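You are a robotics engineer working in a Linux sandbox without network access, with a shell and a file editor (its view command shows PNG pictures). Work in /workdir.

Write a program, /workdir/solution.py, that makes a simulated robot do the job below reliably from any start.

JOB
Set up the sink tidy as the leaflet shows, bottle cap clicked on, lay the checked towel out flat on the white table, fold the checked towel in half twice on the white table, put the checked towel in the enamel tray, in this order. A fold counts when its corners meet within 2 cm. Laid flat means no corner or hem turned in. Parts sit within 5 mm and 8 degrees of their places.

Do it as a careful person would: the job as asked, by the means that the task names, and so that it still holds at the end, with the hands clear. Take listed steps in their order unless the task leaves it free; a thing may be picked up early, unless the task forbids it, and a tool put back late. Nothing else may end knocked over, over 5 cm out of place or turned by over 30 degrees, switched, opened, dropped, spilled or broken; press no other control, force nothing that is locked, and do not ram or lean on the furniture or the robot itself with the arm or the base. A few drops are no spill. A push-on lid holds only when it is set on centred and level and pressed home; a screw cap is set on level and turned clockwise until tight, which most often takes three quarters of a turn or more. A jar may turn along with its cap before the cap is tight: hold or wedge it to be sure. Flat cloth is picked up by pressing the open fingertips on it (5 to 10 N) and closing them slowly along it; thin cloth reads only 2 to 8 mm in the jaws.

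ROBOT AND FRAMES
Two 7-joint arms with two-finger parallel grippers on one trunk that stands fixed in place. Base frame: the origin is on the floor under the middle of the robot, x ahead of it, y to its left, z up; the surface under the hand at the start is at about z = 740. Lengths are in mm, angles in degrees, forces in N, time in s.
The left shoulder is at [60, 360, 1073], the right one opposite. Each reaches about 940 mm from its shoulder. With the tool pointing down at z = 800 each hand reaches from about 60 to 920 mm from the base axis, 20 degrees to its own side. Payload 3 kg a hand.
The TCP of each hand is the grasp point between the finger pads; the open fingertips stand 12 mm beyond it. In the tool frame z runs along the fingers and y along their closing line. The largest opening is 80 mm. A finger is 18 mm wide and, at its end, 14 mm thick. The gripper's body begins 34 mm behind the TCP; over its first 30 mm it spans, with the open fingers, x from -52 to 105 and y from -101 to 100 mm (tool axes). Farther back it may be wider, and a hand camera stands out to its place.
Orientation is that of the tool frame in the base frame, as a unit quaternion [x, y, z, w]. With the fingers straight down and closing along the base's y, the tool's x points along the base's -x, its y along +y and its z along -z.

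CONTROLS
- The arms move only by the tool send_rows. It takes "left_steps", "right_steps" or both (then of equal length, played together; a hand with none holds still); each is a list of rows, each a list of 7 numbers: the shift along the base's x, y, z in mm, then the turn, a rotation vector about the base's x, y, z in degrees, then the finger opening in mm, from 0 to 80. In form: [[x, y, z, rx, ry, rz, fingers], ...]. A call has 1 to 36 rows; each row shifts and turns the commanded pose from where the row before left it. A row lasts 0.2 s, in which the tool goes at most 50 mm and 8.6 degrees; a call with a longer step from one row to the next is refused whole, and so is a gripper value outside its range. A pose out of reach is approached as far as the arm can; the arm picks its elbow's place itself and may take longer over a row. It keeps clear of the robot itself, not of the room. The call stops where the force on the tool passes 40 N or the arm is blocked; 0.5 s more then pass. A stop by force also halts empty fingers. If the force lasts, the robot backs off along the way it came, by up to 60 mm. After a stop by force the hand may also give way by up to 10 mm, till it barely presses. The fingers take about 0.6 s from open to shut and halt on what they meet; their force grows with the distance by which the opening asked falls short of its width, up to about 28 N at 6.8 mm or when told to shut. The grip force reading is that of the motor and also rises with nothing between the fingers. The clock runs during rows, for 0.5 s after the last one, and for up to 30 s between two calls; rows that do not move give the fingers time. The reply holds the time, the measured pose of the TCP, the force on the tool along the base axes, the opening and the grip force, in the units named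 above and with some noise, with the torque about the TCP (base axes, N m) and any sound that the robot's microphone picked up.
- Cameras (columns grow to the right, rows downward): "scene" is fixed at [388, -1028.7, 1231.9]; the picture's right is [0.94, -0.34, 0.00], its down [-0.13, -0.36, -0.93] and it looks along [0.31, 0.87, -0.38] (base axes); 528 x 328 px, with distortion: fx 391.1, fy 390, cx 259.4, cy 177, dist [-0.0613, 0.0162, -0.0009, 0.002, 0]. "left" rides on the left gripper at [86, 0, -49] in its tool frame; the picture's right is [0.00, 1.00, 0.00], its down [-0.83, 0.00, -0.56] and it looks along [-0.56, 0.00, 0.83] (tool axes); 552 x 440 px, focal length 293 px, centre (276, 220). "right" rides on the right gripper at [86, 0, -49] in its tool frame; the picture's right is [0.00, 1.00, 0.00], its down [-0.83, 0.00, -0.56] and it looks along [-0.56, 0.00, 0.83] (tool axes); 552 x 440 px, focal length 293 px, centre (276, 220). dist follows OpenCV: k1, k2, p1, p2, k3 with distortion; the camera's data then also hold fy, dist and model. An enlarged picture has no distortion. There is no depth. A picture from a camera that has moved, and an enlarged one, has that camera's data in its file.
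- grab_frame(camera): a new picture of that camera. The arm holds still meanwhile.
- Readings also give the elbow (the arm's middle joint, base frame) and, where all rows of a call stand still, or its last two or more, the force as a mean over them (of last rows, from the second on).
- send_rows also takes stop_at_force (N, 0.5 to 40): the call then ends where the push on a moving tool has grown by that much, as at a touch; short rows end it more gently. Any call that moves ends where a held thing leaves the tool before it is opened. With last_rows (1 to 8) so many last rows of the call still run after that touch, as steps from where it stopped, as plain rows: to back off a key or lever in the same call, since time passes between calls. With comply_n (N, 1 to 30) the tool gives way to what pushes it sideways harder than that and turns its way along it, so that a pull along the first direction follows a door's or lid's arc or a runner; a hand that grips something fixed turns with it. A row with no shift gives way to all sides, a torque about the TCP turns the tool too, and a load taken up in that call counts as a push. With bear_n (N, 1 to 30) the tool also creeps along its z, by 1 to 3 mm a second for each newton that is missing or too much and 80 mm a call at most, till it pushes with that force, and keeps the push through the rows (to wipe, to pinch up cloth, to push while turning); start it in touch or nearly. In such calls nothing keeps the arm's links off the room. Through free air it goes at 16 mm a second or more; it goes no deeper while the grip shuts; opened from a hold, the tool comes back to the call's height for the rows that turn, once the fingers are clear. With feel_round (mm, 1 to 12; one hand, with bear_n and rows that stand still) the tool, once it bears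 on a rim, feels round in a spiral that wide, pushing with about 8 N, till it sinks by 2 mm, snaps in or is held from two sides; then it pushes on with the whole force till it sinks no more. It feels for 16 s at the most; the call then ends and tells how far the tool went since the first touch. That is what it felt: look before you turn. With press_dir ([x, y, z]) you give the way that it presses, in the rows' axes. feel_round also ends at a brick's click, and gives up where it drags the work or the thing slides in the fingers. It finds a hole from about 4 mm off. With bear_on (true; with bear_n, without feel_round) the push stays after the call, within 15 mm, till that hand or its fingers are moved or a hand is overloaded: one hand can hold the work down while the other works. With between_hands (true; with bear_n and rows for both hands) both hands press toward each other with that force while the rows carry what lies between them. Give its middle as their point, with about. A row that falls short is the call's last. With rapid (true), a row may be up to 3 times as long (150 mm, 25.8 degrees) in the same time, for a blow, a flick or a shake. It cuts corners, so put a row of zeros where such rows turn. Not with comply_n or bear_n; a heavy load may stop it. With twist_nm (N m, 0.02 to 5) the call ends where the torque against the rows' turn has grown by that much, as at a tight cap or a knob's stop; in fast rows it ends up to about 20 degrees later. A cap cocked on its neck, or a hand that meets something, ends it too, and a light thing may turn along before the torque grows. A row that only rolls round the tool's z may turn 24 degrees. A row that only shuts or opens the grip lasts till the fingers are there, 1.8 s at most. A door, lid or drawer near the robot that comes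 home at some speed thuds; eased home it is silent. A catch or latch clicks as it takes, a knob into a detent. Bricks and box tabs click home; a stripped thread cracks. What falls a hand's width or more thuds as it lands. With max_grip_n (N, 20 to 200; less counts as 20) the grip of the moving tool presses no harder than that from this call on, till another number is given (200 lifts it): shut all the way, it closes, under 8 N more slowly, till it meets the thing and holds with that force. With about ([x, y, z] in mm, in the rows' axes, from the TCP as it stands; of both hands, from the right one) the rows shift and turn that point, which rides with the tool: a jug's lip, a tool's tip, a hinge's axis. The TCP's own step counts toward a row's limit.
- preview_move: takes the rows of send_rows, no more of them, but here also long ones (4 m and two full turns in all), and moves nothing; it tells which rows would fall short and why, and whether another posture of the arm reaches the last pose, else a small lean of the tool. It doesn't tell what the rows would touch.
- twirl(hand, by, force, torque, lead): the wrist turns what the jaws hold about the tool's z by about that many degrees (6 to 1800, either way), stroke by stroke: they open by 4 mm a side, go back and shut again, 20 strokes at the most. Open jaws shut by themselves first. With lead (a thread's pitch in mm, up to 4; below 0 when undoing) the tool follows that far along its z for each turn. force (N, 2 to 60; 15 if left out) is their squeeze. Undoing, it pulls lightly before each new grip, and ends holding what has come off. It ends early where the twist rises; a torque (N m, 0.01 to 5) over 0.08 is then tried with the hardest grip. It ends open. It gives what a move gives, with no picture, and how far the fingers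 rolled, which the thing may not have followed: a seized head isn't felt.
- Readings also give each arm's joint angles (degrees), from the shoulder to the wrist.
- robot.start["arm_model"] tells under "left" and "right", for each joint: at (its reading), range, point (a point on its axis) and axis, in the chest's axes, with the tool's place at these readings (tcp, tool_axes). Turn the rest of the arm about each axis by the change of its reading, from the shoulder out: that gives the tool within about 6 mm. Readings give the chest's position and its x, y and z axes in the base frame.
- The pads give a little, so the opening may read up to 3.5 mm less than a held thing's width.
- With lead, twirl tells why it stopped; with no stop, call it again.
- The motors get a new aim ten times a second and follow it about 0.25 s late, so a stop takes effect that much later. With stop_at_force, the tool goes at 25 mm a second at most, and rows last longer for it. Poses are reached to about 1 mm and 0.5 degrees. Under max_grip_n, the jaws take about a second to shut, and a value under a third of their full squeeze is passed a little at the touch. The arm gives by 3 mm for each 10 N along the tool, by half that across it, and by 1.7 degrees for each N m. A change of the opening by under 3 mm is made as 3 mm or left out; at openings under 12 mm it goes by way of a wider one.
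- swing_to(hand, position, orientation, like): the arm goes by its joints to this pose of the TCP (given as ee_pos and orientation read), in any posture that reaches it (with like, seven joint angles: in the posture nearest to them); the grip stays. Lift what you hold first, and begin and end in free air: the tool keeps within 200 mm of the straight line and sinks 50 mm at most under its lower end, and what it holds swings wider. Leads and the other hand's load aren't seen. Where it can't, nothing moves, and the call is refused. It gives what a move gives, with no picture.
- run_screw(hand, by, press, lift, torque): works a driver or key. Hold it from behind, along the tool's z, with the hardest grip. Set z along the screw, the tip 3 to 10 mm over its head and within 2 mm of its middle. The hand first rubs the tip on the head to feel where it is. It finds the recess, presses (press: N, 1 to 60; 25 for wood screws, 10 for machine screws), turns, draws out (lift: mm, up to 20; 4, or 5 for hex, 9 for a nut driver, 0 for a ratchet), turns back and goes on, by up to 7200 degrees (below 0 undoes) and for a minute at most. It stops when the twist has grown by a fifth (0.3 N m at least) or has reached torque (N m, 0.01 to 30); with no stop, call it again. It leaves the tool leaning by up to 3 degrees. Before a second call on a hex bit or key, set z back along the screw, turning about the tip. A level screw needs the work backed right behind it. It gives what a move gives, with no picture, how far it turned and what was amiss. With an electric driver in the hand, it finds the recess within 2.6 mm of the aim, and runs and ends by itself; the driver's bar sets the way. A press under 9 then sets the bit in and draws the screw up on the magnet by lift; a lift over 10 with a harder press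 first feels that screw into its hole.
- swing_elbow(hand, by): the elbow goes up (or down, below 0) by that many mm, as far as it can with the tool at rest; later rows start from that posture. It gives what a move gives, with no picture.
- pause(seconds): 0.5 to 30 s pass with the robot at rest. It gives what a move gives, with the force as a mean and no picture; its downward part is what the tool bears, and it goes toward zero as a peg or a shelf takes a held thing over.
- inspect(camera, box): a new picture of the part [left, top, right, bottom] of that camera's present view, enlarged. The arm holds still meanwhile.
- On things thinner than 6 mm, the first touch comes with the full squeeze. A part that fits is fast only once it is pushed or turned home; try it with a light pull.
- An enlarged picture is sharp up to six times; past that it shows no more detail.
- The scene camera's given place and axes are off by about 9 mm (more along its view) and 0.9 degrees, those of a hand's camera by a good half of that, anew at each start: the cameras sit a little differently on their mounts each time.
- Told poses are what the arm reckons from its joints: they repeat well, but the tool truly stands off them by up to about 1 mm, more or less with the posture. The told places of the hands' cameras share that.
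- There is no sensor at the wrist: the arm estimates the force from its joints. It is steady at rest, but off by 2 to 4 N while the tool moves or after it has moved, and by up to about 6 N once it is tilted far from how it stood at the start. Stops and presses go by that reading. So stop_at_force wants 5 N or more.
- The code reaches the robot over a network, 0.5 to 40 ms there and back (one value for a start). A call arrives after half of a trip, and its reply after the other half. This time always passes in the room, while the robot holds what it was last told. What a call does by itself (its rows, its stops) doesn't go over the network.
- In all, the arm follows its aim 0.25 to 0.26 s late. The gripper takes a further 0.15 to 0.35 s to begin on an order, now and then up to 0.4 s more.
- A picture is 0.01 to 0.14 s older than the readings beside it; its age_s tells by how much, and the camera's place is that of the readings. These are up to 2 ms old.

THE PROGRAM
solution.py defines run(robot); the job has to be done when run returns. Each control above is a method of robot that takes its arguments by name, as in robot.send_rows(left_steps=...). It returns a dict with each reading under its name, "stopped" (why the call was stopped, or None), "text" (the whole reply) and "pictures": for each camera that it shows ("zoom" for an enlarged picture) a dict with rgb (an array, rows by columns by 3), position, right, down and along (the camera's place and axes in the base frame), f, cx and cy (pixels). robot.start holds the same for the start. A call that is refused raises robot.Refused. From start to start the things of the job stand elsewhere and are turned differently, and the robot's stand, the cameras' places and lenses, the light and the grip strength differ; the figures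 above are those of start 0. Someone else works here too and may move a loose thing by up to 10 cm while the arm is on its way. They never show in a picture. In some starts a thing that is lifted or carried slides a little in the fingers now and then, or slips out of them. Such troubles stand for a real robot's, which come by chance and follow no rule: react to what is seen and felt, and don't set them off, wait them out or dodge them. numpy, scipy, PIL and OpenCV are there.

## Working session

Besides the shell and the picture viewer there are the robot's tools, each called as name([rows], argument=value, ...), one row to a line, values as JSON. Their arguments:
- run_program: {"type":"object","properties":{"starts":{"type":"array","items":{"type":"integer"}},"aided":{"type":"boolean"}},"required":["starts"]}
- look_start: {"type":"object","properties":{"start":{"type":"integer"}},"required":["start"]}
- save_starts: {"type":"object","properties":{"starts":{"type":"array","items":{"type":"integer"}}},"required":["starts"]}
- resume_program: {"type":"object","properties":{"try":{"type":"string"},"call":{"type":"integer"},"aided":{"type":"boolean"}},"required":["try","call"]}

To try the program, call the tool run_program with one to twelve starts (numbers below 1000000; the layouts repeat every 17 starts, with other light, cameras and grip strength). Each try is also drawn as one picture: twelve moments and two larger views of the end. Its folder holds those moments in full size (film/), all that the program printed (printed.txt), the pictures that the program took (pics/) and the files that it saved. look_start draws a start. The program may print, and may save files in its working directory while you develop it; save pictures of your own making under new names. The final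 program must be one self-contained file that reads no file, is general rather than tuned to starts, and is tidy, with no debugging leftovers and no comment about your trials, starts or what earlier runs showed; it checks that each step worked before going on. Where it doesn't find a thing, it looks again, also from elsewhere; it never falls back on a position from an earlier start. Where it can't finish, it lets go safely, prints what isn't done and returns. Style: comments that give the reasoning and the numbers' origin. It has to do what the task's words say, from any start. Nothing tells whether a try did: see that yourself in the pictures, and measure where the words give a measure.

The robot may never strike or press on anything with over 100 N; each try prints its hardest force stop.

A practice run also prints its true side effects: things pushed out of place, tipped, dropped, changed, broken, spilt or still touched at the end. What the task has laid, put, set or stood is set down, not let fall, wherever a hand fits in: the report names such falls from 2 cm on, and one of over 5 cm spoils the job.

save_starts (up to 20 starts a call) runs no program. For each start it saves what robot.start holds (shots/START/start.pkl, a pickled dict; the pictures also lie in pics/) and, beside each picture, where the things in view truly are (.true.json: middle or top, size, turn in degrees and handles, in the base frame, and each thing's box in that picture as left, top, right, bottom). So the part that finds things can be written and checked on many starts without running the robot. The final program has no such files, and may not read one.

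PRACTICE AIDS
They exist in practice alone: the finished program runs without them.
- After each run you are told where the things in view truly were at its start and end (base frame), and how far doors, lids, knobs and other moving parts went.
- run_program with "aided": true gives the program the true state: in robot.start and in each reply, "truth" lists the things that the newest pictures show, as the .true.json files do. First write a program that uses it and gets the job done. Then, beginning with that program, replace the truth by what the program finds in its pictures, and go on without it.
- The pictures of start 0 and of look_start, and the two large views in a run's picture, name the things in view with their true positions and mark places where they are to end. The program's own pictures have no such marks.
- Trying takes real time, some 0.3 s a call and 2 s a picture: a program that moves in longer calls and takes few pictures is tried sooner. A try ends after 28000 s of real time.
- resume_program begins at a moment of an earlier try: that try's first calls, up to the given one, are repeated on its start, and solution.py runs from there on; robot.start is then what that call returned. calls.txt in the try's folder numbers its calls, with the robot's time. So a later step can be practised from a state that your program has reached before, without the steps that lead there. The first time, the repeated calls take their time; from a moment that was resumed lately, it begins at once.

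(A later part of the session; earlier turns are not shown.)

```bash
cd /workdir && cat src/g_towel.py
```

```text
SIDES = (('left', 1), ('right', -1))
TOWEL_DEPTH, TOWEL_WIDTH = 354, 515


class Slip(GiveUp):
    """The cloth was not caught, or left the fingers."""


def pair(middle, z, half, turn, step):
    """A leg that puts the hands on either side of a point, with their cameras outward."""
    out = half * heading(turn)
    return {'left': leaned('left', pose(middle + out, z, turn - 180)),
            'right': leaned('right', pose(middle - out, z, turn)), 'step': step}


def stacked(layers):
    """The height of the TCP at which the fingertips first touch so many layers of the cloth."""
    return TABLE + 12.6 + 1.1 * layers


class Towel:
    """The work on the towel. It is spread with its long sides along the table's front edge, about a line y."""

    def __init__(self, room):
        self.room, self.rig = room, room.rig
        self.near = room.front + 25
        self.hem = max(room.front + 40, 380)  # after the first fold; nearer than 380 the arms meet
        self.line = self.clear_line()
        self.cloth = None

    def clear_line(self):
        """The rightmost line at which the hands, at the towel's right end, stay clear of the tidy and the leaflet."""
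        for line in range(80, 400, 10):
            poses = [leaned('right', pose((x, line - 245), 765, 90)) for x in self.near + np.linspace(30, 335, 13)]
            poses += [pose((self.hem + 84, line - 255), 762, 90, -15), pose((self.hem + 84, line - 215), 770, 0)]
            if clearance(poses, hand_points(60), self.room.others('tray')).min() > 20:
                break
        return line

    def overview(self, middle, size=(TOWEL_DEPTH, TOWEL_WIDTH), layers=1, tag=''):
        """Looks at the towel from above, and again at a wider field if a part of it was out of the picture."""
        self.rig.grip.update(left=80.0, right=80.0)
        low, high = middle - np.divide(size, 2), middle + np.divide(size, 2)
        for _ in range(3):
            goal = overlook('left', grid(*zip(low, high), [TABLE]), -180)
            self.room.travel({'right': self.room.park['right'], 'left': goal})
            self.cloth = Cloth(self.room.look('left', tag), 2 * layers)
            report(self, tag)  #D
            if not self.cloth.area:
                low, high = low - 60, high + 60
            elif self.cloth.whole:
                break
            else:
                low, high = self.cloth.outline.min(axis=0) - 35, self.cloth.outline.max(axis=0) + 35
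        if not self.cloth.area:
            raise GiveUp('the towel is not to be seen')
        return self.cloth

    def hover(self, spots, opening):
        self.rig.grip.update({hand: float(opening) for hand in spots})
        goals = {hand: leaned(hand, at_height(at, 880)) for hand, at in spots.items()}
        if not self.room.travel({**self.room.park, **goals}):
            log('   HOVER missed')  #D

    def bear(self, spots, force, layers=1):
        """Lowers the fingertips onto the cloth and presses. The arm gives 1 mm for each 3.3 N and stands within 1 mm
        of where it is told, so the force reading, which is no better, only decides on the last 2 mm."""
        rig = self.rig
        above = lambda z, step: {**{hand: at_height(at, z) for hand, at in spots.items()}, 'step': step}
        rig.move(above(815, 45), above(785, 15), above(stacked(layers) + 12, 8))
        zero = {hand: rig.force(hand)[2] for hand in spots}
        first = stacked(layers) - force / 3.3 + 0.6
        if rig.move(above(stacked(layers) + 2, 5), above(first, 2)):
            rig.move(above(first + 1, 2))
        felt = [[round(float(rig.force(h)[2] - zero[h]), 1) for h in spots]]  #D
        for _ in range(3):
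            weak = [hand for hand in spots if rig.force(hand)[2] - zero[hand] < 0.75 * force]
            if weak:
                rig.shift(weak, (0, 0, -1.1))
                felt.append([round(float(rig.force(h)[2] - zero[h]), 1) for h in spots])  #D
        log('   bear', force, felt, [round(float(rig.aim[h][2]), 1) for h in spots])  #D

    def rise(self, hands, first=(0, 0, 0)):
        rig = self.rig
        rig.move(rig.shifted(hands, first, 8), rig.shifted(hands, np.add(first, (0, 0, 30)), 15),
                 rig.shifted(hands, np.add(first, (0, 0, 130))))

    def holds(self, hands):
        return all(self.rig.width(hand) > 0.9 for hand in hands)

    def carry(self, *legs, **options):
        if self.rig.move(*legs, **options) or not self.holds([hand for hand in HANDS if hand in legs[0]]):
            raise Slip('the towel left the fingers')

    def pinch(self, spots, opening, force):
        """Both hands pinch up an edge. One that comes up empty tries again a little farther in."""
        rig = self.rig
        self.hover(spots, opening)
        for attempt in range(3):
            self.bear(spots, force + 2 * attempt)
            rig.jaws(list(spots), 0, max_grip_n=20)
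            rig.shift(list(spots), (0, 0, 20), 10, max_grip_n=200)
            log('   held', [rig.width(h) for h in HANDS])  #D
            spots = {hand: at + np.r_[5 * unit(self.cloth.middle - at[:2]), 0, 0, 0, 0]
                     for hand, at in spots.items() if not self.holds([hand])}
            if not spots:
                return
            rig.jaws(list(spots), opening)
        raise Slip('the towel could not be pinched up')

    def drag(self, strokes, force=4.5):
        """Shut fingertips press on the cloth and slide it; strokes gives each hand's start, way and best yaw."""
        starts, ends = {}, {}
        for hand, (start, way, yaw) in strokes.items():
            def merit(turn):
                poses = np.array([leaned(hand, pose(xy, stacked(0), yaw + turn)) for xy in (start, start + way)])
                clear = clearance(poses, hand_points(0), self.room.things).min()
                return min(clear, 15) - abs(turn) / 30 - 99 * sum(not in_reach(hand, at) for at in poses)

            yaw += max(range(-90, 91, 15), key=merit)
            poses = [leaned(hand, pose(xy, stacked(0), yaw)) for xy in (start, start + way)]
            lean = max(poses, key=lambda at: np.abs(at[4:]).sum())  # a lean that changed would change the push
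            starts[hand], ends[hand] = (np.r_[at[:4], lean[4:]] for at in poses)
        self.hover(starts, 0)
        self.bear(starts, force)
        self.rig.move({**{hand: at_height(ends[hand], self.rig.aim[hand][2]) for hand in starts}, 'step': 12})
        self.rise(list(starts))

    def corner_spots(self):
        """Pinches on the short sides, 26 mm from the far corners, that close along those sides."""
        spots = {}
        for hand, side in SIDES:
            corner = self.cloth.corner(1, side)
            along = self.cloth.side_from(corner, -self.cloth.ahead)
            yaw = wrap(bearing(along) + side * 90, -side * 90)
            spots[hand] = pose(self.cloth.spot_along(corner + 26 * along, -heading(yaw), 40), stacked(0), yaw)
        return spots

    def draw_near(self):
        """Pulls the towel along its pleats until upright fingers reach its far corners, clear of the things."""
        cloth, spots = self.cloth, self.corner_spots()

        def fits(way):
            moved = {hand: at - np.r_[way * cloth.ahead, 0, 0, 0, 0] for hand, at in spots.items()}
            return (all(in_reach(hand, at + np.r_[6, np.zeros(5)]) for hand, at in moved.items())
                    and clearance(list(moved.values()), hand_points(40), self.room.things).min() > 12)

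        way = next((way for way in range(0, 200, 10) if fits(way)), 200)
        if not way:
            return
        way += 10
        hem = (cloth.corner(-1, 1) + cloth.corner(-1, -1)) / 2
        spot = hem + max(60, self.room.front + 25 + way - hem[0]) * cloth.ahead
        at = lambda xy, z, step: {'right': leaned('right', pose(xy, z, cloth.turn)), 'step': step}
        self.hover({'right': at(spot, 760, 0)['right']}, 70)
        self.rig.move(at(spot, 810, 45), at(spot, 761, 13))
        self.rig.jaws(['right'], 0, max_grip_n=20)
        self.rig.move(at(spot - way * cloth.ahead, 766, 15))
        self.rig.jaws(['right'], 60, max_grip_n=200)
        self.rise(['right'])
        self.overview(cloth.middle - way * cloth.ahead, cloth.size + 50, tag='nearer')

    def draw_out(self):
        """Pulls the far left corner sideways out of the pleats, so that a pinch there takes one layer only."""
        cloth = self.cloth
        corner = cloth.corner(1, 1)
        if np.linalg.norm(corner - cloth.corner(1, -1)) < 280:
            way = 95 * heading(max(cloth.turn, 0) + 98)
            self.drag({'left': (corner - 12 * cloth.ahead - 6 * cloth.left, way, cloth.turn - 90)}, 5)
            self.overview(cloth.middle + way / 2, cloth.size + [50, 140], tag='drawn')

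    def spread(self):
        """Lifts the towel by its far corners, pulls it taut, and draws it up over the table's front edge."""
        rig = self.rig
        spots = self.corner_spots()
        self.pinch(spots, 40, 7)
        half = max(170, np.linalg.norm(spots['left'][:2] - spots['right'][:2]) / 2 - 10)
        both = lambda x, z, step: pair(np.array([x, self.line]), z, half, 90, step)
        self.carry(rig.shifted(HANDS, (-20, 0, 50), 20), both(560, 1120, 30))
        half = max(210, half - 10)
        self.carry(both(560, 1120, 12), stop_at_force=10)
        pulls = []
        while half < 255 and not (pulls and pulls[-1] > min(pulls) + 3):
            half += 6
            self.carry(both(560, 1120, 6))
            pulls.append((rig.force('right')[1] - rig.force('left')[1]) / 2)
        log('   stretch', half, np.round(pulls, 1).tolist())  #D
        half -= 5
        edge, end = self.room.front - 15, self.near + TOWEL_DEPTH - 21
        self.carry(both(edge, 1110, 25), both(edge, 1030, 20), both(end - 100, 825, 22), both(end - 30, 785, 12),
                   both(end, 771, 8))
        rig.jaws(HANDS, 70, max_grip_n=20)
        self.rise(HANDS)
        self.overview(np.array([self.near + 190, self.line]), (390, 540), tag='spread')

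    def smooth(self):
        """Slides the towel toward the robot until its near hem hangs over the edge, and back. What is turned under
        clings to the table and rolls out behind."""
        cloth = self.cloth
        way = min(cloth.corner(-1, side)[0] for _, side in SIDES) - self.room.front + 60
        self.drag({hand: (cloth.spot_along(cloth.corner(-1, side) + 85 * cloth.ahead, side * cloth.left, 20, 16),
                          -way * cloth.ahead + 5 * side * cloth.left, -side * 90) for hand, side in SIDES})
        cloth = self.overview(cloth.middle - [way - 30, 0], (330, 540), tag='hung')
        far = self.near + TOWEL_DEPTH
        self.drag({hand: (cloth.corner(1, side) - 13 * cloth.ahead - 14 * side * cloth.left,
                          np.array([far - cloth.corner(1, side)[0], 8 * side]), 0) for hand, side in SIDES})
        self.overview(np.array([self.near + TOWEL_DEPTH / 2, cloth.middle[1]]), tag='smooth')

    def lies_flat(self):
        """A corner or hem that stays turned in shortens a side by 30 mm or more; a wrinkle hides whole checks."""
        cloth = self.cloth
        corners = np.array([cloth.corner(*signs) for signs in ((-1, -1), (1, -1), (1, 1), (-1, 1))])
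        sides = np.linalg.norm(corners - np.roll(corners, -1, axis=0), axis=1)
        log('   flat?', sides.round().tolist(), len(cloth.squares), cloth.area)  #D
        return (np.abs(sides + 4 - [TOWEL_DEPTH, TOWEL_WIDTH] * 2).max() < 9 and len(cloth.squares) >= 88
                and cloth.area > 0.95 * TOWEL_DEPTH * TOWEL_WIDTH)

    def lay_flat(self):
        for _ in range(2):
            self.draw_near()
            self.draw_out()
            self.spread()
            for _ in range(2):
                self.smooth()
                if self.lies_flat():
                    return
        raise GiveUp('the towel does not lie flat')

    def fold_first(self):
        """Lifted by the middles of its short sides, the towel hangs in two equal halves. It is wiped over the table's
        front edge, which presses them together, and laid down with the fold on the far side."""
        cloth, rig = self.cloth, self.rig
        ends = {hand: (cloth.corner(1, side) + cloth.corner(-1, side)) / 2 for hand, side in SIDES}
        across = unit(ends['left'] - ends['right'])
        ends = {hand: cloth.spot_along(ends[hand], side * across, 50) for hand, side in SIDES}
        middle, turn = (ends['left'] + ends['right']) / 2, bearing(across)
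        half = np.linalg.norm(ends['left'] - middle)
        self.pinch({hand: pair(middle, stacked(0), half, turn, 0)[hand] for hand in HANDS}, 50, 9)
        both = lambda x, z, step: pair(np.array([x, self.line]), z, half, 90, step)
        front = self.room.front
        self.carry(pair(middle, 830, half, turn, 15), pair(middle, 950, half, turn, 20), both(front - 25, 950, 20))
        self.carry(both(front - 25, 880, 15), both(front + 80, 850, 15), both(self.hem + 115, 790, 15),
                   both(self.hem + 155, 768, 8), both(self.hem + 155, 763, 4))
        rig.jaws(HANDS, 24)
        self.rise(HANDS, (18, 0, 4))
        self.overview(np.array([self.hem + 88, self.line]), (200, 530), 2, tag='fold1')

    def strip(self):
        """Of the folded towel: the middle of its right end, the directions away and to the left, and its length."""
        cloth = self.cloth
        hems = [cloth.corner(-1, side) for side in (-1, 1)]
        left = unit(hems[1] - hems[0])
        ahead = np.array([left[1], -left[0]])
        ends = [hem + 84 * ahead for hem in hems]
        ends = [end + cloth.edge(end, side * left) * side * left for end, side in zip(ends, (-1, 1))]
        return ends[0], ahead, left, (ends[1] - ends[0]) @ left

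    def fold_second(self):
        """The left hand carries the strip's left end over to the right one. The inner finger pins both layers
        while the outer one gathers them, so the pinch lies a known 62 mm from the end; that much is left lying
        backward as a flap, which the right hand strokes open."""
        rig = self.rig
        start, ahead, left, length = self.strip()
        log('   strip', start, round(bearing(ahead), 1), length)  #D
        flap, opening = 62, V['wide']
        at = lambda s, z, step, aside=0: {'left': leaned('left', pose(start + s * left + aside * ahead, z, bearing(ahead))), 'step': step}
        spot = {'left': at(length - flap + opening / 2, stacked(0), 0)['left']}
        self.hover(spot, opening)
        self.bear(spot, 12, 2)
        rig.jaws_one_sided('left', 0, -left, 6)
        T(self, 'shut')  #D
        radius = (length - 2 * flap + V['more']) / 2
        self.carry(*[at(length - flap - radius * (1 - np.cos(k)), 752 + 19 * k / np.pi + 0.92 * radius * np.sin(k), 24, V['aside'] * k / np.pi)
                     for k in np.linspace(0, np.pi, 25)[1:]])
        T(self, 'placed')  #D
        rig.jaws_one_sided('left', 40, left, 10)
        rig.shift(['left'], (0, 0, 130), 30)
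        T(self, 'opened')  #D
        pin = {'left': pose(start + 238 * left, stacked(0), bearing(left) - 180, -15)}
        over = lambda s, z, step: {'right': pose(start + s * left, z, bearing(left), -15 * np.clip(s / 100, 0, 1)), 'step': step}
        self.hover({**pin, 'right': over(20, 0, 0)['right']}, 70)
        self.bear(pin, 6, 4)
        for _ in range(2):
            rig.move(over(100, 795, 30), over(100, V['low'], 12), over(5, V['low'], 10), over(0, 800, 15))
            T(self, 'stroked', 'right')  #D
        self.rise(HANDS)
        self.overview(start + 128 * left, (230, 320), 4, tag='fold2')
        return start, ahead, left

    def slide_tray(self, *places):
        """The left hand takes the tray by the middle of its leading long rim and draws it through the places, that
        rim a little raised so that it cannot catch in the gap between the tables."""
        rig, tray = self.rig, self.room.things['tray']
        side = 0 if (places[-1] - tray)[:2] @ heading(tray[3]) > 0 else 180
        halfway = (tray + places[-1]) / 2
        turn = wrap(halfway[3] + 90, middle_yaw('left', halfway), 180) - halfway[3]

        def grip(place, z, step):
            return {'left': leaned('left', pose(place[:2] + 116 * heading(place[3] + side), z, place[3] + turn)),
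                    'step': step}

        self.hover({'left': grip(tray, 767, 0)['left']}, 24)
        rig.move(grip(tray, 800, 45), grip(tray, 767, 17))
        rig.jaws(['left'], 0, max_grip_n=200)
        log('   rim', rig.width('left'))  #D
        rig.move(grip(tray, 772, 5), *[grip(place, 772, 22) for place in places], grip(places[-1], 767, 5))
        rig.jaws(['left'], 24)
        rig.shift(['left'], (0, 0, 130))
        self.room.things['tray'] = places[-1].copy()
        tray_truth(self)  #D

    def make_room(self):
        tray = self.room.things['tray']
        right = to_base(tray, grid([-116, 116], [-158, 158], [0]))[:, 1].min()
        if right < self.line + 290:
            self.slide_tray(tray + np.r_[0, self.line + 295 - right, 0, 0, 0, 0])

    def load(self, start, ahead, left):
        """Lifted high, the layers would fan apart. So the tray is brought alongside, and the towel is taken by its
        last fold and drawn in low over the rim."""
        rig, cloth = self.rig, self.cloth
        length = 250 + cloth.edge(start + 250 * left, left)
        beside = lambda gap: np.r_[start + (length + gap + 158) * left, TABLE, bearing(ahead), 0, 0]
        self.slide_tray(beside(90), beside(V['gap']))
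        tray = self.room.things['tray']
        at = lambda xy, z, step: {'left': leaned('left', pose(xy, z, bearing(ahead))), 'step': step}
        inner, opening = V['tube']
        hold = start + (length - inner) * left
        spot = {'left': at(hold + opening / 2 * left, stacked(0), 0)['left'] - np.r_[np.zeros(5), 2]}
        self.hover(spot, opening)
        self.bear(spot, 8, 2)
        rig.jaws_one_sided('left', 0, -left, 6)
        T(self, 'tube')  #D
        end = tray[:2] + (length / 2 - inner + 8) * left
        self.carry(at(hold + 5 * left, 790, 10), at(hold + 25 * left, V['high'], 10), at(end - 60 * left, V['high'], 16),
                   at(end, 776, 10))
        T(self, 'dragged')  #D
        rig.jaws(['left'], 30)
        self.rise(['left'], (*(12 * left), 4))
        self.overview(tray[:2], (270, 360), 5, tag='loaded')
```

```bash
cd /workdir && cat src/c1_shapes.py src/c2_view.py src/c4_cloth.py
```

```text
# A thing's place is (x, y, z of its foot, yaw, pitch, roll). Round things are given by their outline
# (radius, height) from the foot up, the others by length, width and height.
PROFILES = {
    'cup': [(26.8, 0), (26.8, 66)],
    'brush': [(19.5, 0), (20, 16), (21, 34), (18, 37), (9, 46), (9, 72), (14.7, 84), (14.5, 95), (11, 100), (4, 101)],
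    'bottle': [(26.3, 0), (26.5, 83.5), (10.7, 100), (10.7, 114)],
    'cap': [(14.4, 0), (14.6, 13), (13, 17), (4.5, 19), (4.5, 27)]}
BLOCKS = {'tidy': (156, 110, 32), 'sponge': (84, 22.4, 57.4), 'tray': (232, 316, 26)}
HOLES, HOLE_RADIUS = ((-39, -16), (39, -16)), 28.0
CUP_BORE = 25.7
SLOT, SLOT_SIZE = (0, 36), (88, 25.5)
LEAFLET_LEAN = 0.5  # mm back for each mm up


def axes_of(place):
    return Rotation.from_euler('ZYX', place[3:], degrees=True).as_matrix()


def to_base(place, points):
    return points @ axes_of(place).T + place[:3]


def to_own(place, points):
    return (points - place[:3]) @ axes_of(place)


def grid(xs, ys, zs):
    return np.array(np.meshgrid(xs, ys, zs)).reshape(3, -1).T


def circle(count):
    return heading(np.arange(count) * 360 / count).T


def distance_to(name, place, points):
    """Signed distances of points from a thing."""
    x, y, up = np.moveaxis(to_own(place, points), -1, 0)
    if name in PROFILES:
        outline = np.array(PROFILES[name], float)
        chain = np.vstack([[0, 0], outline, [0, outline[-1, 1]]])
        out = np.hypot(x, y)
        gaps = []
        for (r, h), (dr, dh) in zip(chain, np.diff(chain, axis=0)):
            share = np.clip(((out - r) * dr + (up - h) * dh) / (dr * dr + dh * dh), 0, 1)
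            gaps.append(np.hypot(out - r - share * dr, up - h - share * dh))
        inside = out < np.interp(up, outline[:, 1], outline[:, 0], left=0, right=0)
        return np.min(gaps, axis=0) * np.where(inside, -1, 1)
    if name == 'leaflet':  # its place is the middle of its lower edge; an A3 sheet
        beyond = np.array([np.abs(x) - 210, (LEAFLET_LEAN * up - y) * 0.9, up - 265])
    else:
        length, width, top = BLOCKS[name]
        beyond = np.array([np.abs(x) - length / 2, np.abs(y) - width / 2, np.abs(up - top / 2) - top / 2])
    return np.linalg.norm(np.maximum(beyond, 0), axis=0) + np.minimum(beyond.max(axis=0), 0)


def line_edge(start, end, margin):
    """Rows of (point, direction) along a straight edge, its ends left out."""
    start, end = np.array(start, float), np.array(end, float)
    length = np.linalg.norm(end - start)
    way = (end - start) / length
    return [np.r_[start + s * way, way] for s in np.arange(margin, length - margin + 0.1, max(3, length / 40))]


def ring_edge(middle, radius, height, directions):
    return [np.r_[middle + radius * d, height, -d[1], d[0], 0] for d in directions]


def frame_edges(middle, size, height):
    corners = [np.r_[np.add(middle, np.multiply(size, sign) / 2), height]
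               for sign in ((-1, -1), (1, -1), (1, 1), (-1, 1))]
    return [row for k in range(4) for row in line_edge(corners[k - 1], corners[k], 4)]


def block_outline(size, eye, margin):
    """The edges of a box between a face that the eye sees and one that it does not."""
    middle, half = np.array([0, 0, size[2] / 2]), np.array(size) / 2
    rows = []
    for along, a, b in ((0, 1, 2), (1, 2, 0), (2, 0, 1)):
        for sign_a, sign_b in ((-1, -1), (-1, 1), (1, -1), (1, 1)):
            if (sign_a * (eye - middle)[a] > half[a]) != (sign_b * (eye - middle)[b] > half[b]):
                ends = np.tile(half, (2, 1))
                ends[:, [a, b]] *= sign_a, sign_b
                ends[0, along] *= -1
                rows += line_edge(*(ends + middle), margin)
    return rows


def round_outline(profile, eye):
    """Where the lines of sight graze a turned thing: on its flanks, and on the rings where flanks meet."""
    outline = np.array(profile, float)
    steps = np.diff(outline, axis=0)
    normals = np.vstack([[0, -1], [unit(np.array([dh, -dr])) for dr, dh in steps], [0, 1]])
    rows = []
    for start, step, (out, up) in zip(outline, steps, normals[1:]):
        count = int(np.ceil(np.linalg.norm(step) / 4))
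        for radius, height in start + np.outer((np.arange(count) + 0.5) / count, step):
            cosine = (radius - up * (eye[2] - height) / out) / max(np.hypot(*eye[:2]), 1e-6)
            for side in (-1, 1) if abs(cosine) < 1 else ():
                d = heading(bearing(eye) + side * np.degrees(np.arccos(cosine)))
                rows.append(np.r_[radius * d, height, unit(np.r_[step[0] * d, step[1]])])
    for k, (radius, height) in enumerate(outline):
        around = circle(int(radius * 2.2))
        seen = [out * (around @ eye[:2] - radius) + up * (eye[2] - height) > 0 for out, up in normals[k:k + 2]]
        if normals[k + 1, 1] > normals[k, 1]:
            rows += ring_edge(np.zeros(2), radius, height, around[seen[0] != seen[1]])
    return rows


def edges_of(name, eye):
    """Rows of (point, direction), in the thing's frame, of the edges that show from the eye."""
    if name == 'tidy':
        length, width, top = BLOCKS[name]
        rows = frame_edges((0, 0), (length, width), top) + frame_edges(SLOT, SLOT_SIZE, top)
        rows += [row for hole in HOLES for row in ring_edge(np.array(hole), HOLE_RADIUS, top, circle(48))]
    elif name in BLOCKS:
        rows = block_outline(BLOCKS[name], eye, 25 if name == 'tray' else 5)
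    else:
        rows = round_outline(PROFILES[name], eye)
    if name == 'cup':  # the rim's inner edge shows far better than its outer one
        top = PROFILES[name][-1][1]
        rows = [row for row in rows if row[2] < top] + ring_edge(np.zeros(2), CUP_BORE, top, circle(60))
    return np.array(rows)
class View:
    """A picture of a hand's camera."""

    def __init__(self, picture, opening, mount):
        self.rgb = picture['rgb'].astype(np.float32)
        self.focal, self.centre = picture['f'], np.array([picture['cx'], picture['cy']]) - 0.5
        self.told_eye = np.array(picture['position'], float)
        self.told_axes = np.array([picture['right'], picture['down'], picture['along']], float).T
        self.tone = np.log(cv2.GaussianBlur(self.rgb, (0, 0), 0.7) + 40)
        self.colours = {}
        self.correct(mount)
        self.free = self.outside_fingers(opening)

    def correct(self, mount):
        """The mount is the camera's true shift (mm) and turn (degrees) from its told place, in its own axes."""
        self.eye = self.told_eye + self.told_axes @ mount[:3]
        self.axes = self.told_axes @ Rotation.from_rotvec(mount[3:], degrees=True).as_matrix()

    def project(self, points):
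        seen = (points - self.eye) @ self.axes
        return seen[..., :2] / np.maximum(seen[..., 2:], 1) * self.focal + self.centre

    def rays(self, pixels):
        return np.c_[(pixels - self.centre) / self.focal, np.ones(len(pixels))] @ self.axes.T

    def outside_fingers(self, opening):
        free = np.ones(self.rgb.shape[:2], np.float32)
        free[:3] = free[-3:] = free[:, :3] = free[:, -3:] = 0
        for side in (-1, 1):
            finger = np.vstack([grid([-11, 11], side * (opening / 2 + np.array([-1.5, 17])), [13, -12]),
                                grid([-14, 14], side * (opening / 2 + np.array([6, 42])), [-36])])
            hull = self.project(((finger - CAMERA_AT) @ CAMERA_AXES) @ self.told_axes.T + self.told_eye)
            cv2.fillConvexPoly(free, cv2.convexHull(hull.astype(np.int32)), 0)
        return free

    def shows(self, points, things):
        """Which points are in the picture, and hidden neither by the fingers nor by the things."""
        shown = sample(self.free, self.project(points)[None])[0] > 0.99
        toward = self.eye - points
        toward /= np.linalg.norm(toward, axis=1, keepdims=True)
        sight = points[:, None] + toward[:, None] * np.arange(7, 150, 5)[:, None]
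        for name, (place, margin) in things.items():
            shown &= distance_to(name, place, sight).min(axis=1) > margin
        return shown

    def colour(self, name):
        """By what share of its light each pixel has the named colour, with the table taken as white."""
        if name not in self.colours:
            smooth = cv2.GaussianBlur(self.rgb, (0, 0), 0.6)
            bright = smooth.sum(axis=2)
            white = np.median(smooth[bright >= np.percentile(bright, 70)], axis=0)
            red, green, blue = np.moveaxis(smooth / white, -1, 0)
            total = red + green + blue + 0.08
            excess = {'red': np.minimum(red - green, 2 * (red - green - 2 * (green - blue))) / total,
                      'blue': (blue - red) / total}[name]
            self.colours[name] = excess.astype(np.float32)
        return self.colours[name]

    def contrast(self, pixels, normals):
        """How sharply the colour changes across the normals, at the pixels."""
        return np.linalg.norm(sample(self.tone, pixels + 0.6 * normals) - sample(self.tone, pixels - 0.6 * normals),
                              axis=-1)


def sample(image, pixels):
    pixels = pixels.astype(np.float32)
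    return cv2.remap(image, pixels[..., 0], pixels[..., 1], cv2.INTER_LINEAR)


def match_edges(view, name, place, others, span):
    """Pairs the thing's edge points with the picture's edges. A wide span looks for one shift of the whole
    outline, a narrow one searches across each edge. Gives rows of (own point, pixel, normal, contrast)."""
    edges = edges_of(name, to_own(place, view.eye))
    points = to_base(place, edges[:, :3])
    shown = view.shows(points, {**{other: (at, 2.0) for other, at in others.items()}, name: (place, -0.8)})
    if shown.sum() < 8:
        return np.empty((0, 8))
    edges, points = edges[shown], points[shown]
    pixels = view.project(points)
    along = view.project(points + edges[:, 3:] @ axes_of(place).T) - pixels
    along /= np.linalg.norm(along, axis=1, keepdims=True) + 1e-9
    normals = along[:, ::-1] * [1, -1]
    if span > 6:
        shifts = grid(*[np.arange(-span, span + 1)] * 2, [0])[:, :2]
        score = np.sqrt(view.contrast(pixels[:, None] + shifts, normals[:, None])).mean(axis=0)
        return np.c_[edges[:, :3], pixels + shifts[score.argmax()], normals, np.ones(len(pixels))]
    offsets = np.arange(-span - 0.5, span + 0.6, 0.5)
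    across = pixels[:, None] + offsets[:, None] * normals[:, None]
    contrast = sum(view.contrast(across + k * along[:, None], normals[:, None]) for k in (-1.2, 0, 1.2)) / 3
    before, at, after = contrast[:, :-2], contrast[:, 1:-1], contrast[:, 2:]
    peaks = np.where((at > before) & (at >= after), at * np.exp(-(offsets[1:-1] / span) ** 2), 0)
    best = np.arange(len(peaks)), peaks.argmax(axis=1)
    fine = 0.25 * (before - after)[best] / np.minimum((before - 2 * at + after)[best], -1e-6)
    found = pixels + (offsets[1:-1][best[1]] + np.clip(fine, -0.3, 0.3))[:, None] * normals
    return np.c_[edges[:, :3], found, normals, np.where(peaks[best] > 0, at[best], 0)]


def fit(name, place, views, others, free, spans=(9, 4, 2.5, 2), mount=None):
    """Fits the free components of a thing's place to the edges in the views, and the camera's mount if one
    is given (it is changed in place). Gives the place and the share of the outline that was met."""
    place, free = place.copy(), list(free)
    for span in spans:
        matches = [match_edges(view, name, place, others, span) for view in views]
        weights = np.minimum(np.concatenate(matches)[:, 7] / 0.25, 1)
        if len(weights) < 15:
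            return place, 0.0
        first = place[free]

        def misses(values):
            place[free] = values[:len(free)]
            if mount is not None:
                mount[:] = values[len(free):]
                for view in views:
                    view.correct(mount)
            return np.concatenate([((view.project(to_base(place, m[:, :3])) - m[:, 3:5]) * m[:, 5:7]).sum(axis=1)
                                   for view, m in zip(views, matches)])

        def cost(values):
            miss = misses(values)
            # The small terms hold what the pictures leave open; mounts are off by about 3 mm and 0.3 degrees.
            return np.r_[weights * miss / (1 + (miss / (0.25 * span)) ** 2) ** 0.25,
                         (values[:len(free)] - first) * 0.02,
                         values[len(free):] / np.repeat([3, 0.3], 3) if mount is not None else []]

        miss = misses(least_squares(cost, np.r_[first, mount if mount is not None else []], max_nfev=15).x)
    return place, float(np.mean((np.abs(miss) < 1.3) & (weights > 0.25)))
class Cloth:
    """The towel's outline on the table, as a map with one cell for each mm."""
    ORIGIN, SHAPE = np.array([150, -450]), (900, 1250)

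    def __init__(self, view, height=2):
        cells = np.dstack([*(np.indices(self.SHAPE) + self.ORIGIN[:, None, None]), np.full(self.SHAPE, TABLE + height)])
        pixels = view.project(cells)
        self.seen = sample(view.free, pixels) > 0.99
        redness = sample(view.colour('red'), pixels) * self.seen
        # Glare pales the red, so the checks are told from the stripes by the deepest red around them.
        red = (redness > np.maximum(0.05, 0.5 * cv2.dilate(redness, np.ones((41, 41), np.uint8)).clip(0, 0.4)))
        red = cv2.morphologyEx(red.astype(np.uint8), cv2.MORPH_OPEN, np.ones((3, 3), np.uint8))
        # The pale stripes between the red checks are 12 mm wide.
        whole = cv2.morphologyEx(red | (redness > 0.12), cv2.MORPH_CLOSE, np.ones((19, 19), np.uint8))
        outlines = cv2.findContours(whole, cv2.RETR_EXTERNAL, cv2.CHAIN_APPROX_NONE)[0]
        self.mask = np.zeros(self.SHAPE, np.uint8)
        self.area = 0
        if outlines:
            outline = max(outlines, key=cv2.contourArea)
            cv2.fillPoly(self.mask, [outline], 1)
            self.area = int(self.mask.sum())
            self.outline = (outline[:, 0, ::-1] + self.ORIGIN).astype(float)
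            self.middle = np.array(ndimage.center_of_mass(self.mask)) + self.ORIGIN
            count, _, stats, centres = cv2.connectedComponentsWithStats(red & self.mask)
            self.checks = count - 1
            self.squares = centres[(stats[:, 4] > 640) & (stats[:, 4] < 1050), ::-1] + self.ORIGIN
            self.whole = self.seen[cv2.dilate(self.mask, np.ones((7, 7), np.uint8)) > 0].all()
            self.turn = wrap(-cv2.minAreaRect(outline)[2], 0, 90)
            self.ahead, self.left = heading(self.turn), heading(self.turn + 90)
            self.size = np.ptp(self.outline @ np.c_[self.ahead, self.left], axis=0)

    def corner(self, ahead, left):
        """The corner on the far (1) or near (-1), and the left (1) or right (-1) side."""
        return self.outline[np.argmax(self.outline @ (ahead * self.ahead + left * self.left))]

    def side_from(self, corner, roughly):
        """The direction of the side that runs from a corner roughly that way."""
        away = self.outline - corner
        ring = away[np.abs(np.linalg.norm(away, axis=1) - 65) < 2]
        return unit(ring[np.argmax(ring @ roughly)]) if len(ring) else roughly

    def covers(self, points):
        cells = np.clip(np.round(points - self.ORIGIN).astype(int), 0, np.subtract(self.SHAPE, 1))
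        return self.mask[cells[..., 0], cells[..., 1]] > 0

    def edge(self, near, outward):
        """How far the cloth reaches beyond a point near its edge (below 0: it ends before the point)."""
        steps = np.arange(-70, 70)
        on = self.covers(near + np.outer(steps, outward))
        return steps[on][-1] if on.any() else steps[0]

    def spot_along(self, near, outward, opening, inset=10):
        """Where fingers that close along the edge stand with both tips on the cloth."""
        along = np.array([-outward[1], outward[0]])
        reach = min(self.edge(near + side * (opening / 2 + 2) * along, outward) for side in (-1, 0, 1))
        return near + (reach - inset) * outward
```

```bash
cd /workdir && cat src/d_plan.py src/e_room.py src/z_dbg.py dev/h0.py dev/lib.py dev/ed.py dev/pk.py dev/res.sh
```

```text
def hand_points(opening):
    """Points on the lower side of the fingers, the body, the camera and the wrist, in the tool frame."""
    half = opening / 2
    return np.vstack([
        grid([-9, 0, 9], [-half - 14, -half, half, half + 14], [12]),
        grid([-10, 10], [-half - 26, half + 26], [-14]),
        grid(np.linspace(-42, 36, 7), np.linspace(-101, 101, 17), [-34]),
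        grid([-52, 36], np.linspace(-104, 104, 9), [-64, -110]),
        grid(np.linspace(48, 105, 6), [-20, 0, 20], [-34, -64]),
        *[np.c_[62 * circle(12), np.full(12, z)] for z in (-150, -200, -250)]])


def clearance(poses, points, things):
    """The least distance of tool-frame points from the things, for each of the poses."""
    poses = np.atleast_2d(poses)
    turned = (Rotation.from_euler('ZYX', poses[:, 3:], degrees=True) * FINGERS_DOWN).as_matrix()
    placed = np.einsum('nij,pj->npi', turned, points) + poses[:, None, :3]
    return np.min([distance_to(name, place, placed).min(axis=1) for name, place in things.items()]
                  + [np.full(len(poses), np.inf)], axis=0)


def in_reach(hand, at, spare=0):
    """The elbow must be neither stretched nor folded up, and the last joint off its stops."""
    return 250 < np.linalg.norm(wrist_of(hand, at)) < 698 - spare and abs(at[3] - middle_yaw(hand, at)) < 160


def leaned(hand, at):
    """The pose, with the fingers tipped toward or away from the shoulder as far as reaching it takes."""
    turn = heading(bearing(at[:2] - SHOULDER[hand]) - at[3])
    for lean in sorted(range(-40, 41, 4), key=abs):
        tipped = at + np.r_[0, 0, 0, 0, -lean * turn[0], lean * turn[1]]
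        if in_reach(hand, tipped):
            return tipped
    return at


def viewpoint(hand, target, distance, yaw, pitches, things):
    """A pose whose camera has the target in the middle of the part of its picture that is above the fingers."""
    sight = CAMERA_AT + distance * CAMERA_AXES @ unit(np.array([0, -0.22, 1]))
    for pitch in pitches:
        at = pose((0, 0), 0, yaw, pitch)
        at[:3] = target - attitude(at).apply(sight)
        if in_reach(hand, at, 20) and clearance(at, hand_points(80), things)[0] > 18:
            return at
    return None


def overlook(hand, corners, yaw):
    """The pose in reach whose camera is nearest to the corners and has them all in its picture, above the fingers."""
    def merit(at):
        seen = (attitude(at).inv().apply(corners - at[:3]) - CAMERA_AT) @ CAMERA_AXES
        across, down = 293 * seen[:, :2].T / seen[:, 2]
        spare = np.min([276 - np.abs(across), 220 + down, 70 - down])  # pixels; the fingers begin 70 below the centre
        return 10 * min(spare, 18) - np.linalg.norm(seen, axis=1).max()

    poses = (pose((x, corners[:, 1].mean()), z, yaw, pitch) for x in range(400, 780, 30)
             for z in range(960, 1260, 30) for pitch in range(-2, 35, 6))
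    return max((at for at in poses if in_reach(hand, at, 20)), key=merit)
class Room:
    """What is known of the table and the things on it, and ways that keep clear of them."""

    def __init__(self, robot):
        self.rig = Rig(robot)
        self.mount = {hand: np.zeros(6) for hand in HANDS}
        self.things = {}
        self.front = None  # x of the table's front edge
        self.park = {'left': pose((440, 620), 1020, -45), 'right': pose((480, -380), 1060, 45)}

    def others(self, *names):
        return {name: place for name, place in self.things.items() if name not in names}

    def look(self, hand, tag=''):
        picture = self.rig.call('grab_frame', camera=hand)['pictures'][hand]
        keep(self.rig, picture, tag)  #D
        return View(picture, self.rig.width(hand), self.mount[hand])

    def way(self, hand, goal, held=None, load=None):
        """The corners of the lowest way to the goal that clears the things: up, across and down."""
        start = self.rig.aim[hand]
        points = hand_points(max(self.rig.grip[hand], 40))
        points, margin = (points, 20) if held is None else (np.vstack([points, load]), 6)
        for level in np.arange(max(min(start[2], goal[2]), 830), 1200, 15):
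            ends = [at if at[2] >= level else leaned(hand, at_height(at, level)) for at in (start, goal)]
            if clearance(np.linspace(*ends, 14)[1:-1], points, self.others(held)).min() > margin:
                break
        return [*ends, goal]

    def travel(self, goals):
        """Takes empty hands to their goals. Where the arms hinder each other or the joints wind up, each goes alone."""
        rig = self.rig
        ways = {hand: self.way(hand, goal) for hand, goal in goals.items()}
        if rig.move(*[{hand: ways[hand][k] for hand in goals} for k in range(3)]):
            for hand, goal in [*goals.items()] * 2:
                rig.unwind(hand)
                if np.abs(rig.aim[hand] - goal).max() > 3 and rig.move(*[{hand: at} for at in self.way(hand, goal)]):
                    if min(rig.aim[hand][2], goal[2]) > 1000:  # a swing may sag by 50 mm
                        rig.swing(hand, goal)
        for hand in goals:
            if rig.aim[hand][2] > 850:
                rig.unwind(hand)
        return all(np.abs(rig.aim[hand] - goal).max() < 12 for hand, goal in goals.items())
import pickle
NAMES = {'tidy': 'sink tidy', 'sponge': 'dish sponge', 'cup': 'brush cup', 'brush': 'pot brush', 'bottle': 'soap bottle', 'cap': 'bottle cap', 'tray': 'enamel tray', 'leaflet': 'sink tidy leaflet'}
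def log(*a):
    with open('log.txt', 'a') as f: print(*a, file=f)
class Dbg:
    n = 0
TRUTH = {}; W = {}
def keep(rig, picture, name):
    Dbg.n += 1
    truth(rig)
    if name: pickle.dump({'pic': picture, 'truth': rig.state.get('truth'), 'state': {k: v for k, v in rig.state.items() if k not in ('pictures', 'arm_model')}}, open(f'{Dbg.n:03d}_{name}.pkl', 'wb'))
def snap(rig, cam, name=''):
    keep(rig, rig.call('grab_frame', camera=cam)['pictures'][cam], name)
def truth(rig):
    TRUTH.update({t['name']: t for t in rig.state.get('truth') or []})
    for k, n in NAMES.items():
        if n in TRUTH:
            t = TRUTH[n]; p = np.array([*t['centre'][:2], t['foot_top_z'][0], t['yaw'], 0, 0], float)
            if k == 'leaflet': p[:2] -= 96 * heading(p[3] + 90)
            W[k] = p
    return TRUTH
def tw(rig, tag=''):
    t = truth(rig).get('checked towel')
    if not t: log(f"  [{rig.state['time_s']:.0f}] {tag}"); return None
    c = np.array(t['own_corners'])
    log(f"  [{rig.state['time_s']:.0f}] towel {tag}", c.round().astype(int).tolist(), t['top_z'], t['lies_open'], 'sides', sides(c), 'spread', spread4(c), 'w', rig.width('left'), rig.width('right'))
    return c
def sides(t): return [round(np.linalg.norm(t[i] - t[i - 1])) for i in (1, 2, 3, 0)]
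def spread4(t): return round(max(np.linalg.norm(a - b) for a in t for b in t))
def T(self, tag, cam='left'):
    if TRUTH: snap(self.rig, cam, tag); tw(self.rig, tag)
def report(self, tag):
    t = tw(self.rig, tag); c = self.cloth
    if c.area: log('   cloth', c.area, len(c.squares), c.whole, c.size.round(), round(c.turn), [c.corner(*s).astype(int).tolist() for s in ((-1, -1), (1, -1), (1, 1), (-1, 1))])
    if t is None: return
    if tag == 'smooth': print('flat', sides(t), TRUTH['checked towel']['top_z'], end='; ')
    if tag == 'fold1': print('F1', (t[1] - t[0])[:2].astype(int), (t[2] - t[3])[:2].astype(int), end='; ')
    if tag in ('fold2', 'loaded', 'end'): print(tag, spread4(t), (t - t[1])[[0, 2, 3], :2].astype(int).tolist(), end='; ')
def tray_truth(self):
    if TRUTH: snap(self.rig, 'left'); log('   tray', W['tray'].round().tolist(), self.room.things['tray'].round().tolist())
def say(rig, tag, hands=HANDS):
    log(f"[{rig.state['time_s']:.0f}] {tag}:", '; '.join(f"{h[0]} p={rig.measured(h)[:3].round(1).tolist()} F={rig.force(h).tolist()} w={rig.width(h)}" for h in hands))
NAMES = {'tidy': 'sink tidy', 'sponge': 'dish sponge', 'cup': 'brush cup', 'brush': 'pot brush', 'bottle': 'soap bottle', 'cap': 'bottle cap', 'tray': 'enamel tray', 'leaflet': 'sink tidy leaflet'}
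W = {}
def see(rig, hand, tag):
    view = View(snap(rig, hand, tag), rig.width(hand), MOUNT[hand])
    for k, n in NAMES.items():
        for t in rig.state['truth']:
            if t['name'] != n: continue
            p = np.array([*t['centre'][:2], t['foot_top_z'][0], t['yaw'], 0, 0], float)
            if k == 'leaflet': p[:2] -= 96 * heading(p[3] + 90)
            if k in W and np.linalg.norm(p[:2] - W[k][:2]) > 6 and not tag.startswith(k): log('   MOVED', k, W[k], p, tag)
            if t['tilt'] > 2: log('   TILT', k, t['tilt'], tag)
            W[k] = p
    truth(rig)
    return view
MOUNT = {h: np.zeros(6) for h in HANDS}
SEAT = {'sponge': (0, 36, 6), 'cup': (-39, -16, 6), 'brush': (-39, -16, 10), 'bottle': (39, -16, 6), 'cap': (39, -16, 106)}
GRIP = {'sponge': (54, 45, 36), 'cup': (62, 76, 64), 'brush': (90, 56, 44), 'bottle': (112, 48, 40), 'cap': (16, 54, 44)}
ENTRY = {'sponge': 32, 'cup': 32, 'brush': 72, 'bottle': 32, 'cap': 120}
def seat(name):
    t = W['tidy']; x, y, z = SEAT[name]
    return np.r_[t[:2] + x * heading(t[3]) + y * heading(t[3] + 90), TABLE + z, t[3], 0, 0]
def others(*names): return {k: v for k, v in W.items() if k not in names}
def plan(name):
    h = 'right'; src, dst = W[name], seat(name); height, wide, narrow = GRIP[name]
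    flat = name == 'sponge'
    def best(place, opening, yaws, rolls, pitch, along):
        xy = place[:2] + along * heading(place[3]); mid = middle_yaw(h, xy)
        P = np.array([pose(xy, place[2] + height, wrap(place[3] + y, mid), pitch, r) for y in yaws for r in rolls])
        c = np.minimum(clearance(P, hand_points(opening), others(name)), 16)
        ok = np.array([in_reach(h, p) and in_reach(h, p + [0, 0, 130, 0, 0, 0]) for p in P])
        off = np.abs(P[:, 3] - mid)
        s = np.where(ok, c, -999) - np.abs(P[:, 3] - mid + 30) / 60 - np.maximum(off - 145, 0) / 3 - np.abs(P[:, 5]) / 4
        if flat: s -= np.abs(wrap(P[:, 3] - place[3], 0, 180)) / 5
        return s.max(), P[s.argmax()], c[s.argmax()]
    plans = []
    around = np.arange(0, 360, 10)
    for pitch in (0, 12, -12, 22, 32):
        for along in (0, -22, 22) if flat else (0,):
            for yaw in (0, 180) if flat else around if name == 'bottle' else (None,):
                if yaw is None: a, b = best(src, wide, around, [0], pitch, 0), best(dst, narrow, around, [0], pitch, 0)
                else:
                    a = best(src, wide, yaw + np.array([0, -10, 10, -20, 20] if flat else [0]), (0, -9, 9, -18, 18) if flat else [0], pitch, along)
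                    b = best(dst, narrow, [yaw], [0], pitch, along)
                plans.append((min(a[0], b[0]) + 0.2 * max(a[0], b[0]) - abs(pitch) * 0.2 - abs(along) / 8, a[1], b[1], a[2], b[2], along))
    best = max(plans, key=lambda p: p[0])
    log('  plan', name, np.round(best[1]), np.round(best[2]), np.round(best[3:], 1))
    return best[1:3]
def travel(rig, hand, goal, load=None, skip=(), step=45):
    start = rig.aim[hand]; pts = hand_points(max(rig.grip[hand], 40))
    if load is not None: pts = np.vstack([pts, load])
    for z in np.arange(max(start[2], goal[2]), 1200, 15):
        a, b = start.copy(), goal.copy(); a[2] = b[2] = z
        way = np.linspace(a, b, 14)
        if clearance(way[1:-1], pts, others(*skip)).min() > (6 if load is not None else 20): break
    return rig.move({hand: a, 'step': step}, {hand: b, 'step': step}, {hand: goal, 'step': step})
def orbit(rig, hand, target, distance, count, tag, pitches=(0, 15, -12, 30, 42), spread=135):
    c = [viewpoint(hand, target, distance, y, pitches, W) for y in middle_yaw(hand, target) + np.arange(-spread, spread + 1, 15)]
    c = [p for p in c if p is not None]
    idx = np.unique(np.linspace(0, len(c) - 1, count).round().astype(int))
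    if abs(c[-1][3] - rig.aim[hand][3]) < abs(c[0][3] - rig.aim[hand][3]): idx = idx[::-1]
    rig.grip[hand] = 80; views = []
    for i in idx: travel(rig, hand, c[i]); rig.unwind(hand); views.append(see(rig, hand, tag))
    return views
def assemble(rig):
    h = 'right'
    V = orbit(rig, h, W['tidy'][:3] + [0, 0, 32], 240, 4, 'tidy_orbit'); fit('tidy', W['tidy'], V, others('tidy'), (0, 1, 3), (16, 9, 4, 2.5, 2, 2), MOUNT[h])
    for name in SEAT:
        orbit(rig, h, W[name][:3] + [0, 0, 40], 230, 3, name + '_orbit', (-12, 0, 15, 30, 42) if name == 'bottle' else (0, 15, -12, 30, 42), 120)
        A, B = plan(name); height, wide, narrow = GRIP[name]
        rig.grip[h] = wide
        travel(rig, h, A + [0, 0, 70, 0, 0, 0]); see(rig, h, name + '_hover')
        if np.linalg.norm(W[name][:2] - A[:2]) > 2:
            A, B = plan(name); travel(rig, h, A + [0, 0, 70, 0, 0, 0])
        rig.move({h: A + [0, 0, 20, 0, 0, 0], 'step': 25}, {h: A, 'step': 10}); see(rig, h, name + '_open')
        rig.jaws([h], [19 if name == 'sponge' else 0]); say(rig, name + ' gripped', [h]); see(rig, h, name + '_shut')
        r = PROFILES[name][0][0] if name in PROFILES else 0
        foot = np.array([[*(r * heading(a)), 0] for a in range(0, 360, 30)]) if r else grid([-42, 0, 42], [-12, 12], [0]) @ Rotation.from_euler('z', W['tidy'][3], degrees=True).as_matrix().T
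        load = attitude(B).inv().apply(foot + np.r_[seat(name)[:2] - B[:2], -height])
        if A[5]: rig.go(h, A + [0, 0, 25, 0, 0, 0], 15)
        over = B.copy(); over[2] = TABLE + ENTRY[name] + 9 + height
        travel(rig, h, over, load, (name,), 30); see(rig, h, name + '_over'); say(rig, 'over', [h])
        err = seat(name) - W[name]; log('   error', err[:2].round(1), round(wrap(err[3])), 'z', W[name][2] - rig.aim[h][2] + height)
        if np.abs(err[:2]).max() > 1.2: B[:2] += err[:2]; over[:2] += err[:2]; rig.go(h, over)
        if name == 'cap':
            rig.go(h, B - [0, 0, 12, 0, 0, 0], 2, stop_at_force=8); say(rig, 'touch', [h])
            st = rig.shift([h], (0, 0, -14), 1.5, stop_at_force=28); say(rig, 'pressed', [h]); log(rig.state['text'][-300:])
        else:
            rig.go(h, B - [0, 0, 3, 0, 0, 0], 4, stop_at_force=8); say(rig, f'in (want {B[2]})', [h])
        see(rig, h, name + '_in')
        rig.jaws([h], [narrow]); rig.go(h, np.r_[rig.aim[h][:2], 945, rig.aim[h][3:]]); see(rig, h, name + '_done')
        err = seat(name) - W[name]; log('   SEATED', name, err[:3].round(1).tolist(), round(wrap(err[3])))
        if np.abs(err[:3]).max() > 3: print('BAD', name, err[:3].round())

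import glob,pickle,os,sys,time
for f in ['a_head']+[os.path.basename(g)[:-3] for g in sorted(glob.glob('/workdir/src/c*.py'))]:
    exec(compile(open(f'/workdir/src/{f}.py').read(),f,'exec'))
np.set_printoptions(precision=2,suppress=True,linewidth=170)
NAMES = {'tidy': 'sink tidy', 'sponge': 'dish sponge', 'cup': 'brush cup', 'brush': 'pot brush', 'bottle': 'soap bottle', 'cap': 'bottle cap', 'tray': 'enamel tray', 'leaflet': 'sink tidy leaflet'}
def load(pat, mounts=None):
    out=[]
    for f in sorted(glob.glob(pat)):
        d=pickle.load(open(f,'rb')); s=d['state']
        h=min(HANDS,key=lambda h:np.linalg.norm(np.subtract(s[h+'_ee_pos'],d['pic']['position'])))
        v=View(d['pic'],s[h+'_grip_width'],mounts[h] if mounts else np.zeros(6)); v.hand=h; v.file=f; v.state=s; v.T={}; v.truth={t['name']:t for t in d['truth'] or []}
        for k,n in NAMES.items():
            t=v.truth.get(n)
            if t:
                p=np.array([*t['centre'][:2],t['foot_top_z'][0],t['yaw'],0,0],float)
                if k=='leaflet': p[:2]-=96*heading(p[3]+90)
                v.T[k]=p
        out.append(v)
    return out
def draw(v,name,place,others={},zoom=3,size=130):
    e=edges_of(name,to_own(place,v.eye)); P=to_base(place,e[:,:3]); sh=v.shows(P,{**{o:(a,2.0) for o,a in others.items()},name:(place,-0.8)})
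    p=v.project(P); c=(p.min(0)+p.max(0))/2-size/2
    M=np.array([[zoom,0,-c[0]*zoom],[0,zoom,-c[1]*zoom]])
    im=cv2.warpAffine(np.ascontiguousarray((v.rgb*(0.6+0.4*v.free[...,None]))[:,:,::-1]).astype(np.uint8),M,(int(size*zoom),)*2,flags=cv2.INTER_CUBIC)
    for q,s in zip((p-c)*zoom,sh):
        if s: cv2.circle(im,tuple(np.round(q).astype(int)),1,(255,0,255),-1)
    return im
def show(ims,cols):
    ims=list(ims)
    while len(ims)%cols: ims.append(ims[0]*0)
    cv2.imwrite('/workdir/tmp/a.png',np.vstack([np.hstack(ims[i:i+cols]) for i in range(0,len(ims),cols)]))
def mounts_of(run):
    f=run+'/mounts.npy'
    if os.path.exists(f): return dict(zip(HANDS,np.load(f)))
    M={}
    for h,n in (('left','tray'),('right','tidy')):
        V=load(f'{run}/*_{n}_orbit.pkl'); M[h]=np.zeros(6)
        if not V: continue
        T={}; [T.update(v.T) for v in V]
        t0=time.process_time()
        p,q=fit(n,T[n]+[2,-2,0,1,0,0],V,{k:T[k] for k in T if k!=n},(0,1,3),(16,9,4,2.5,2,2),M[h])
        print(run,n,len(V),'err',(p-T[n])[[0,1,3]],'q',round(q,2),'mount',M[h],round(time.process_time()-t0,1))
    np.save(f,[M[h] for h in HANDS]); return M
def sub(f, a, b):
    s = open(f).read(); assert s.count(a) == 1, (f, a, s.count(a)); open(f, 'w').write(s.replace(a, b))
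def between(f, a, b, new):
    s = open(f).read(); i = s.index(a); j = s.index(b, i) if b else len(s); open(f, 'w').write(s[:i] + new + s[j:])
import sys,glob,pickle,cv2,numpy as np,os
# usage: pk.py cols scale glob...
cols=int(sys.argv[1]); sc=float(sys.argv[2]); ims=[]
for g in sys.argv[3:]:
  for f in sorted(glob.glob(g)):
    im=pickle.load(open(f,'rb'))['pic']['rgb'][:,:,::-1] if f.endswith('pkl') else cv2.imread(f)
    c=np.zeros((440,552,3),np.uint8); h,w=min(440,im.shape[0]),min(552,im.shape[1]); c[:h,:w]=im[:h,:w]
    c=cv2.resize(c,None,fx=sc,fy=sc,interpolation=cv2.INTER_AREA if sc<1 else cv2.INTER_CUBIC)
    cv2.putText(c,f.split('/')[1][4:]+' '+os.path.basename(f)[:-4],(5,14),0,0.45,(0,255,255),1); ims.append(c)
while len(ims)%cols: ims.append(ims[0]*0)
cv2.imwrite('tmp/a.png',np.vstack([np.hstack(ims[i:i+cols]) for i in range(0,len(ims),cols)]))
#!/bin/sh
grep -E "STOP|SHORT|refused" runs/$1_start*/log.txt | sed 's/runs.\(...\)_start//; s/.log.txt//' | cut -c1-${2:-170}
```

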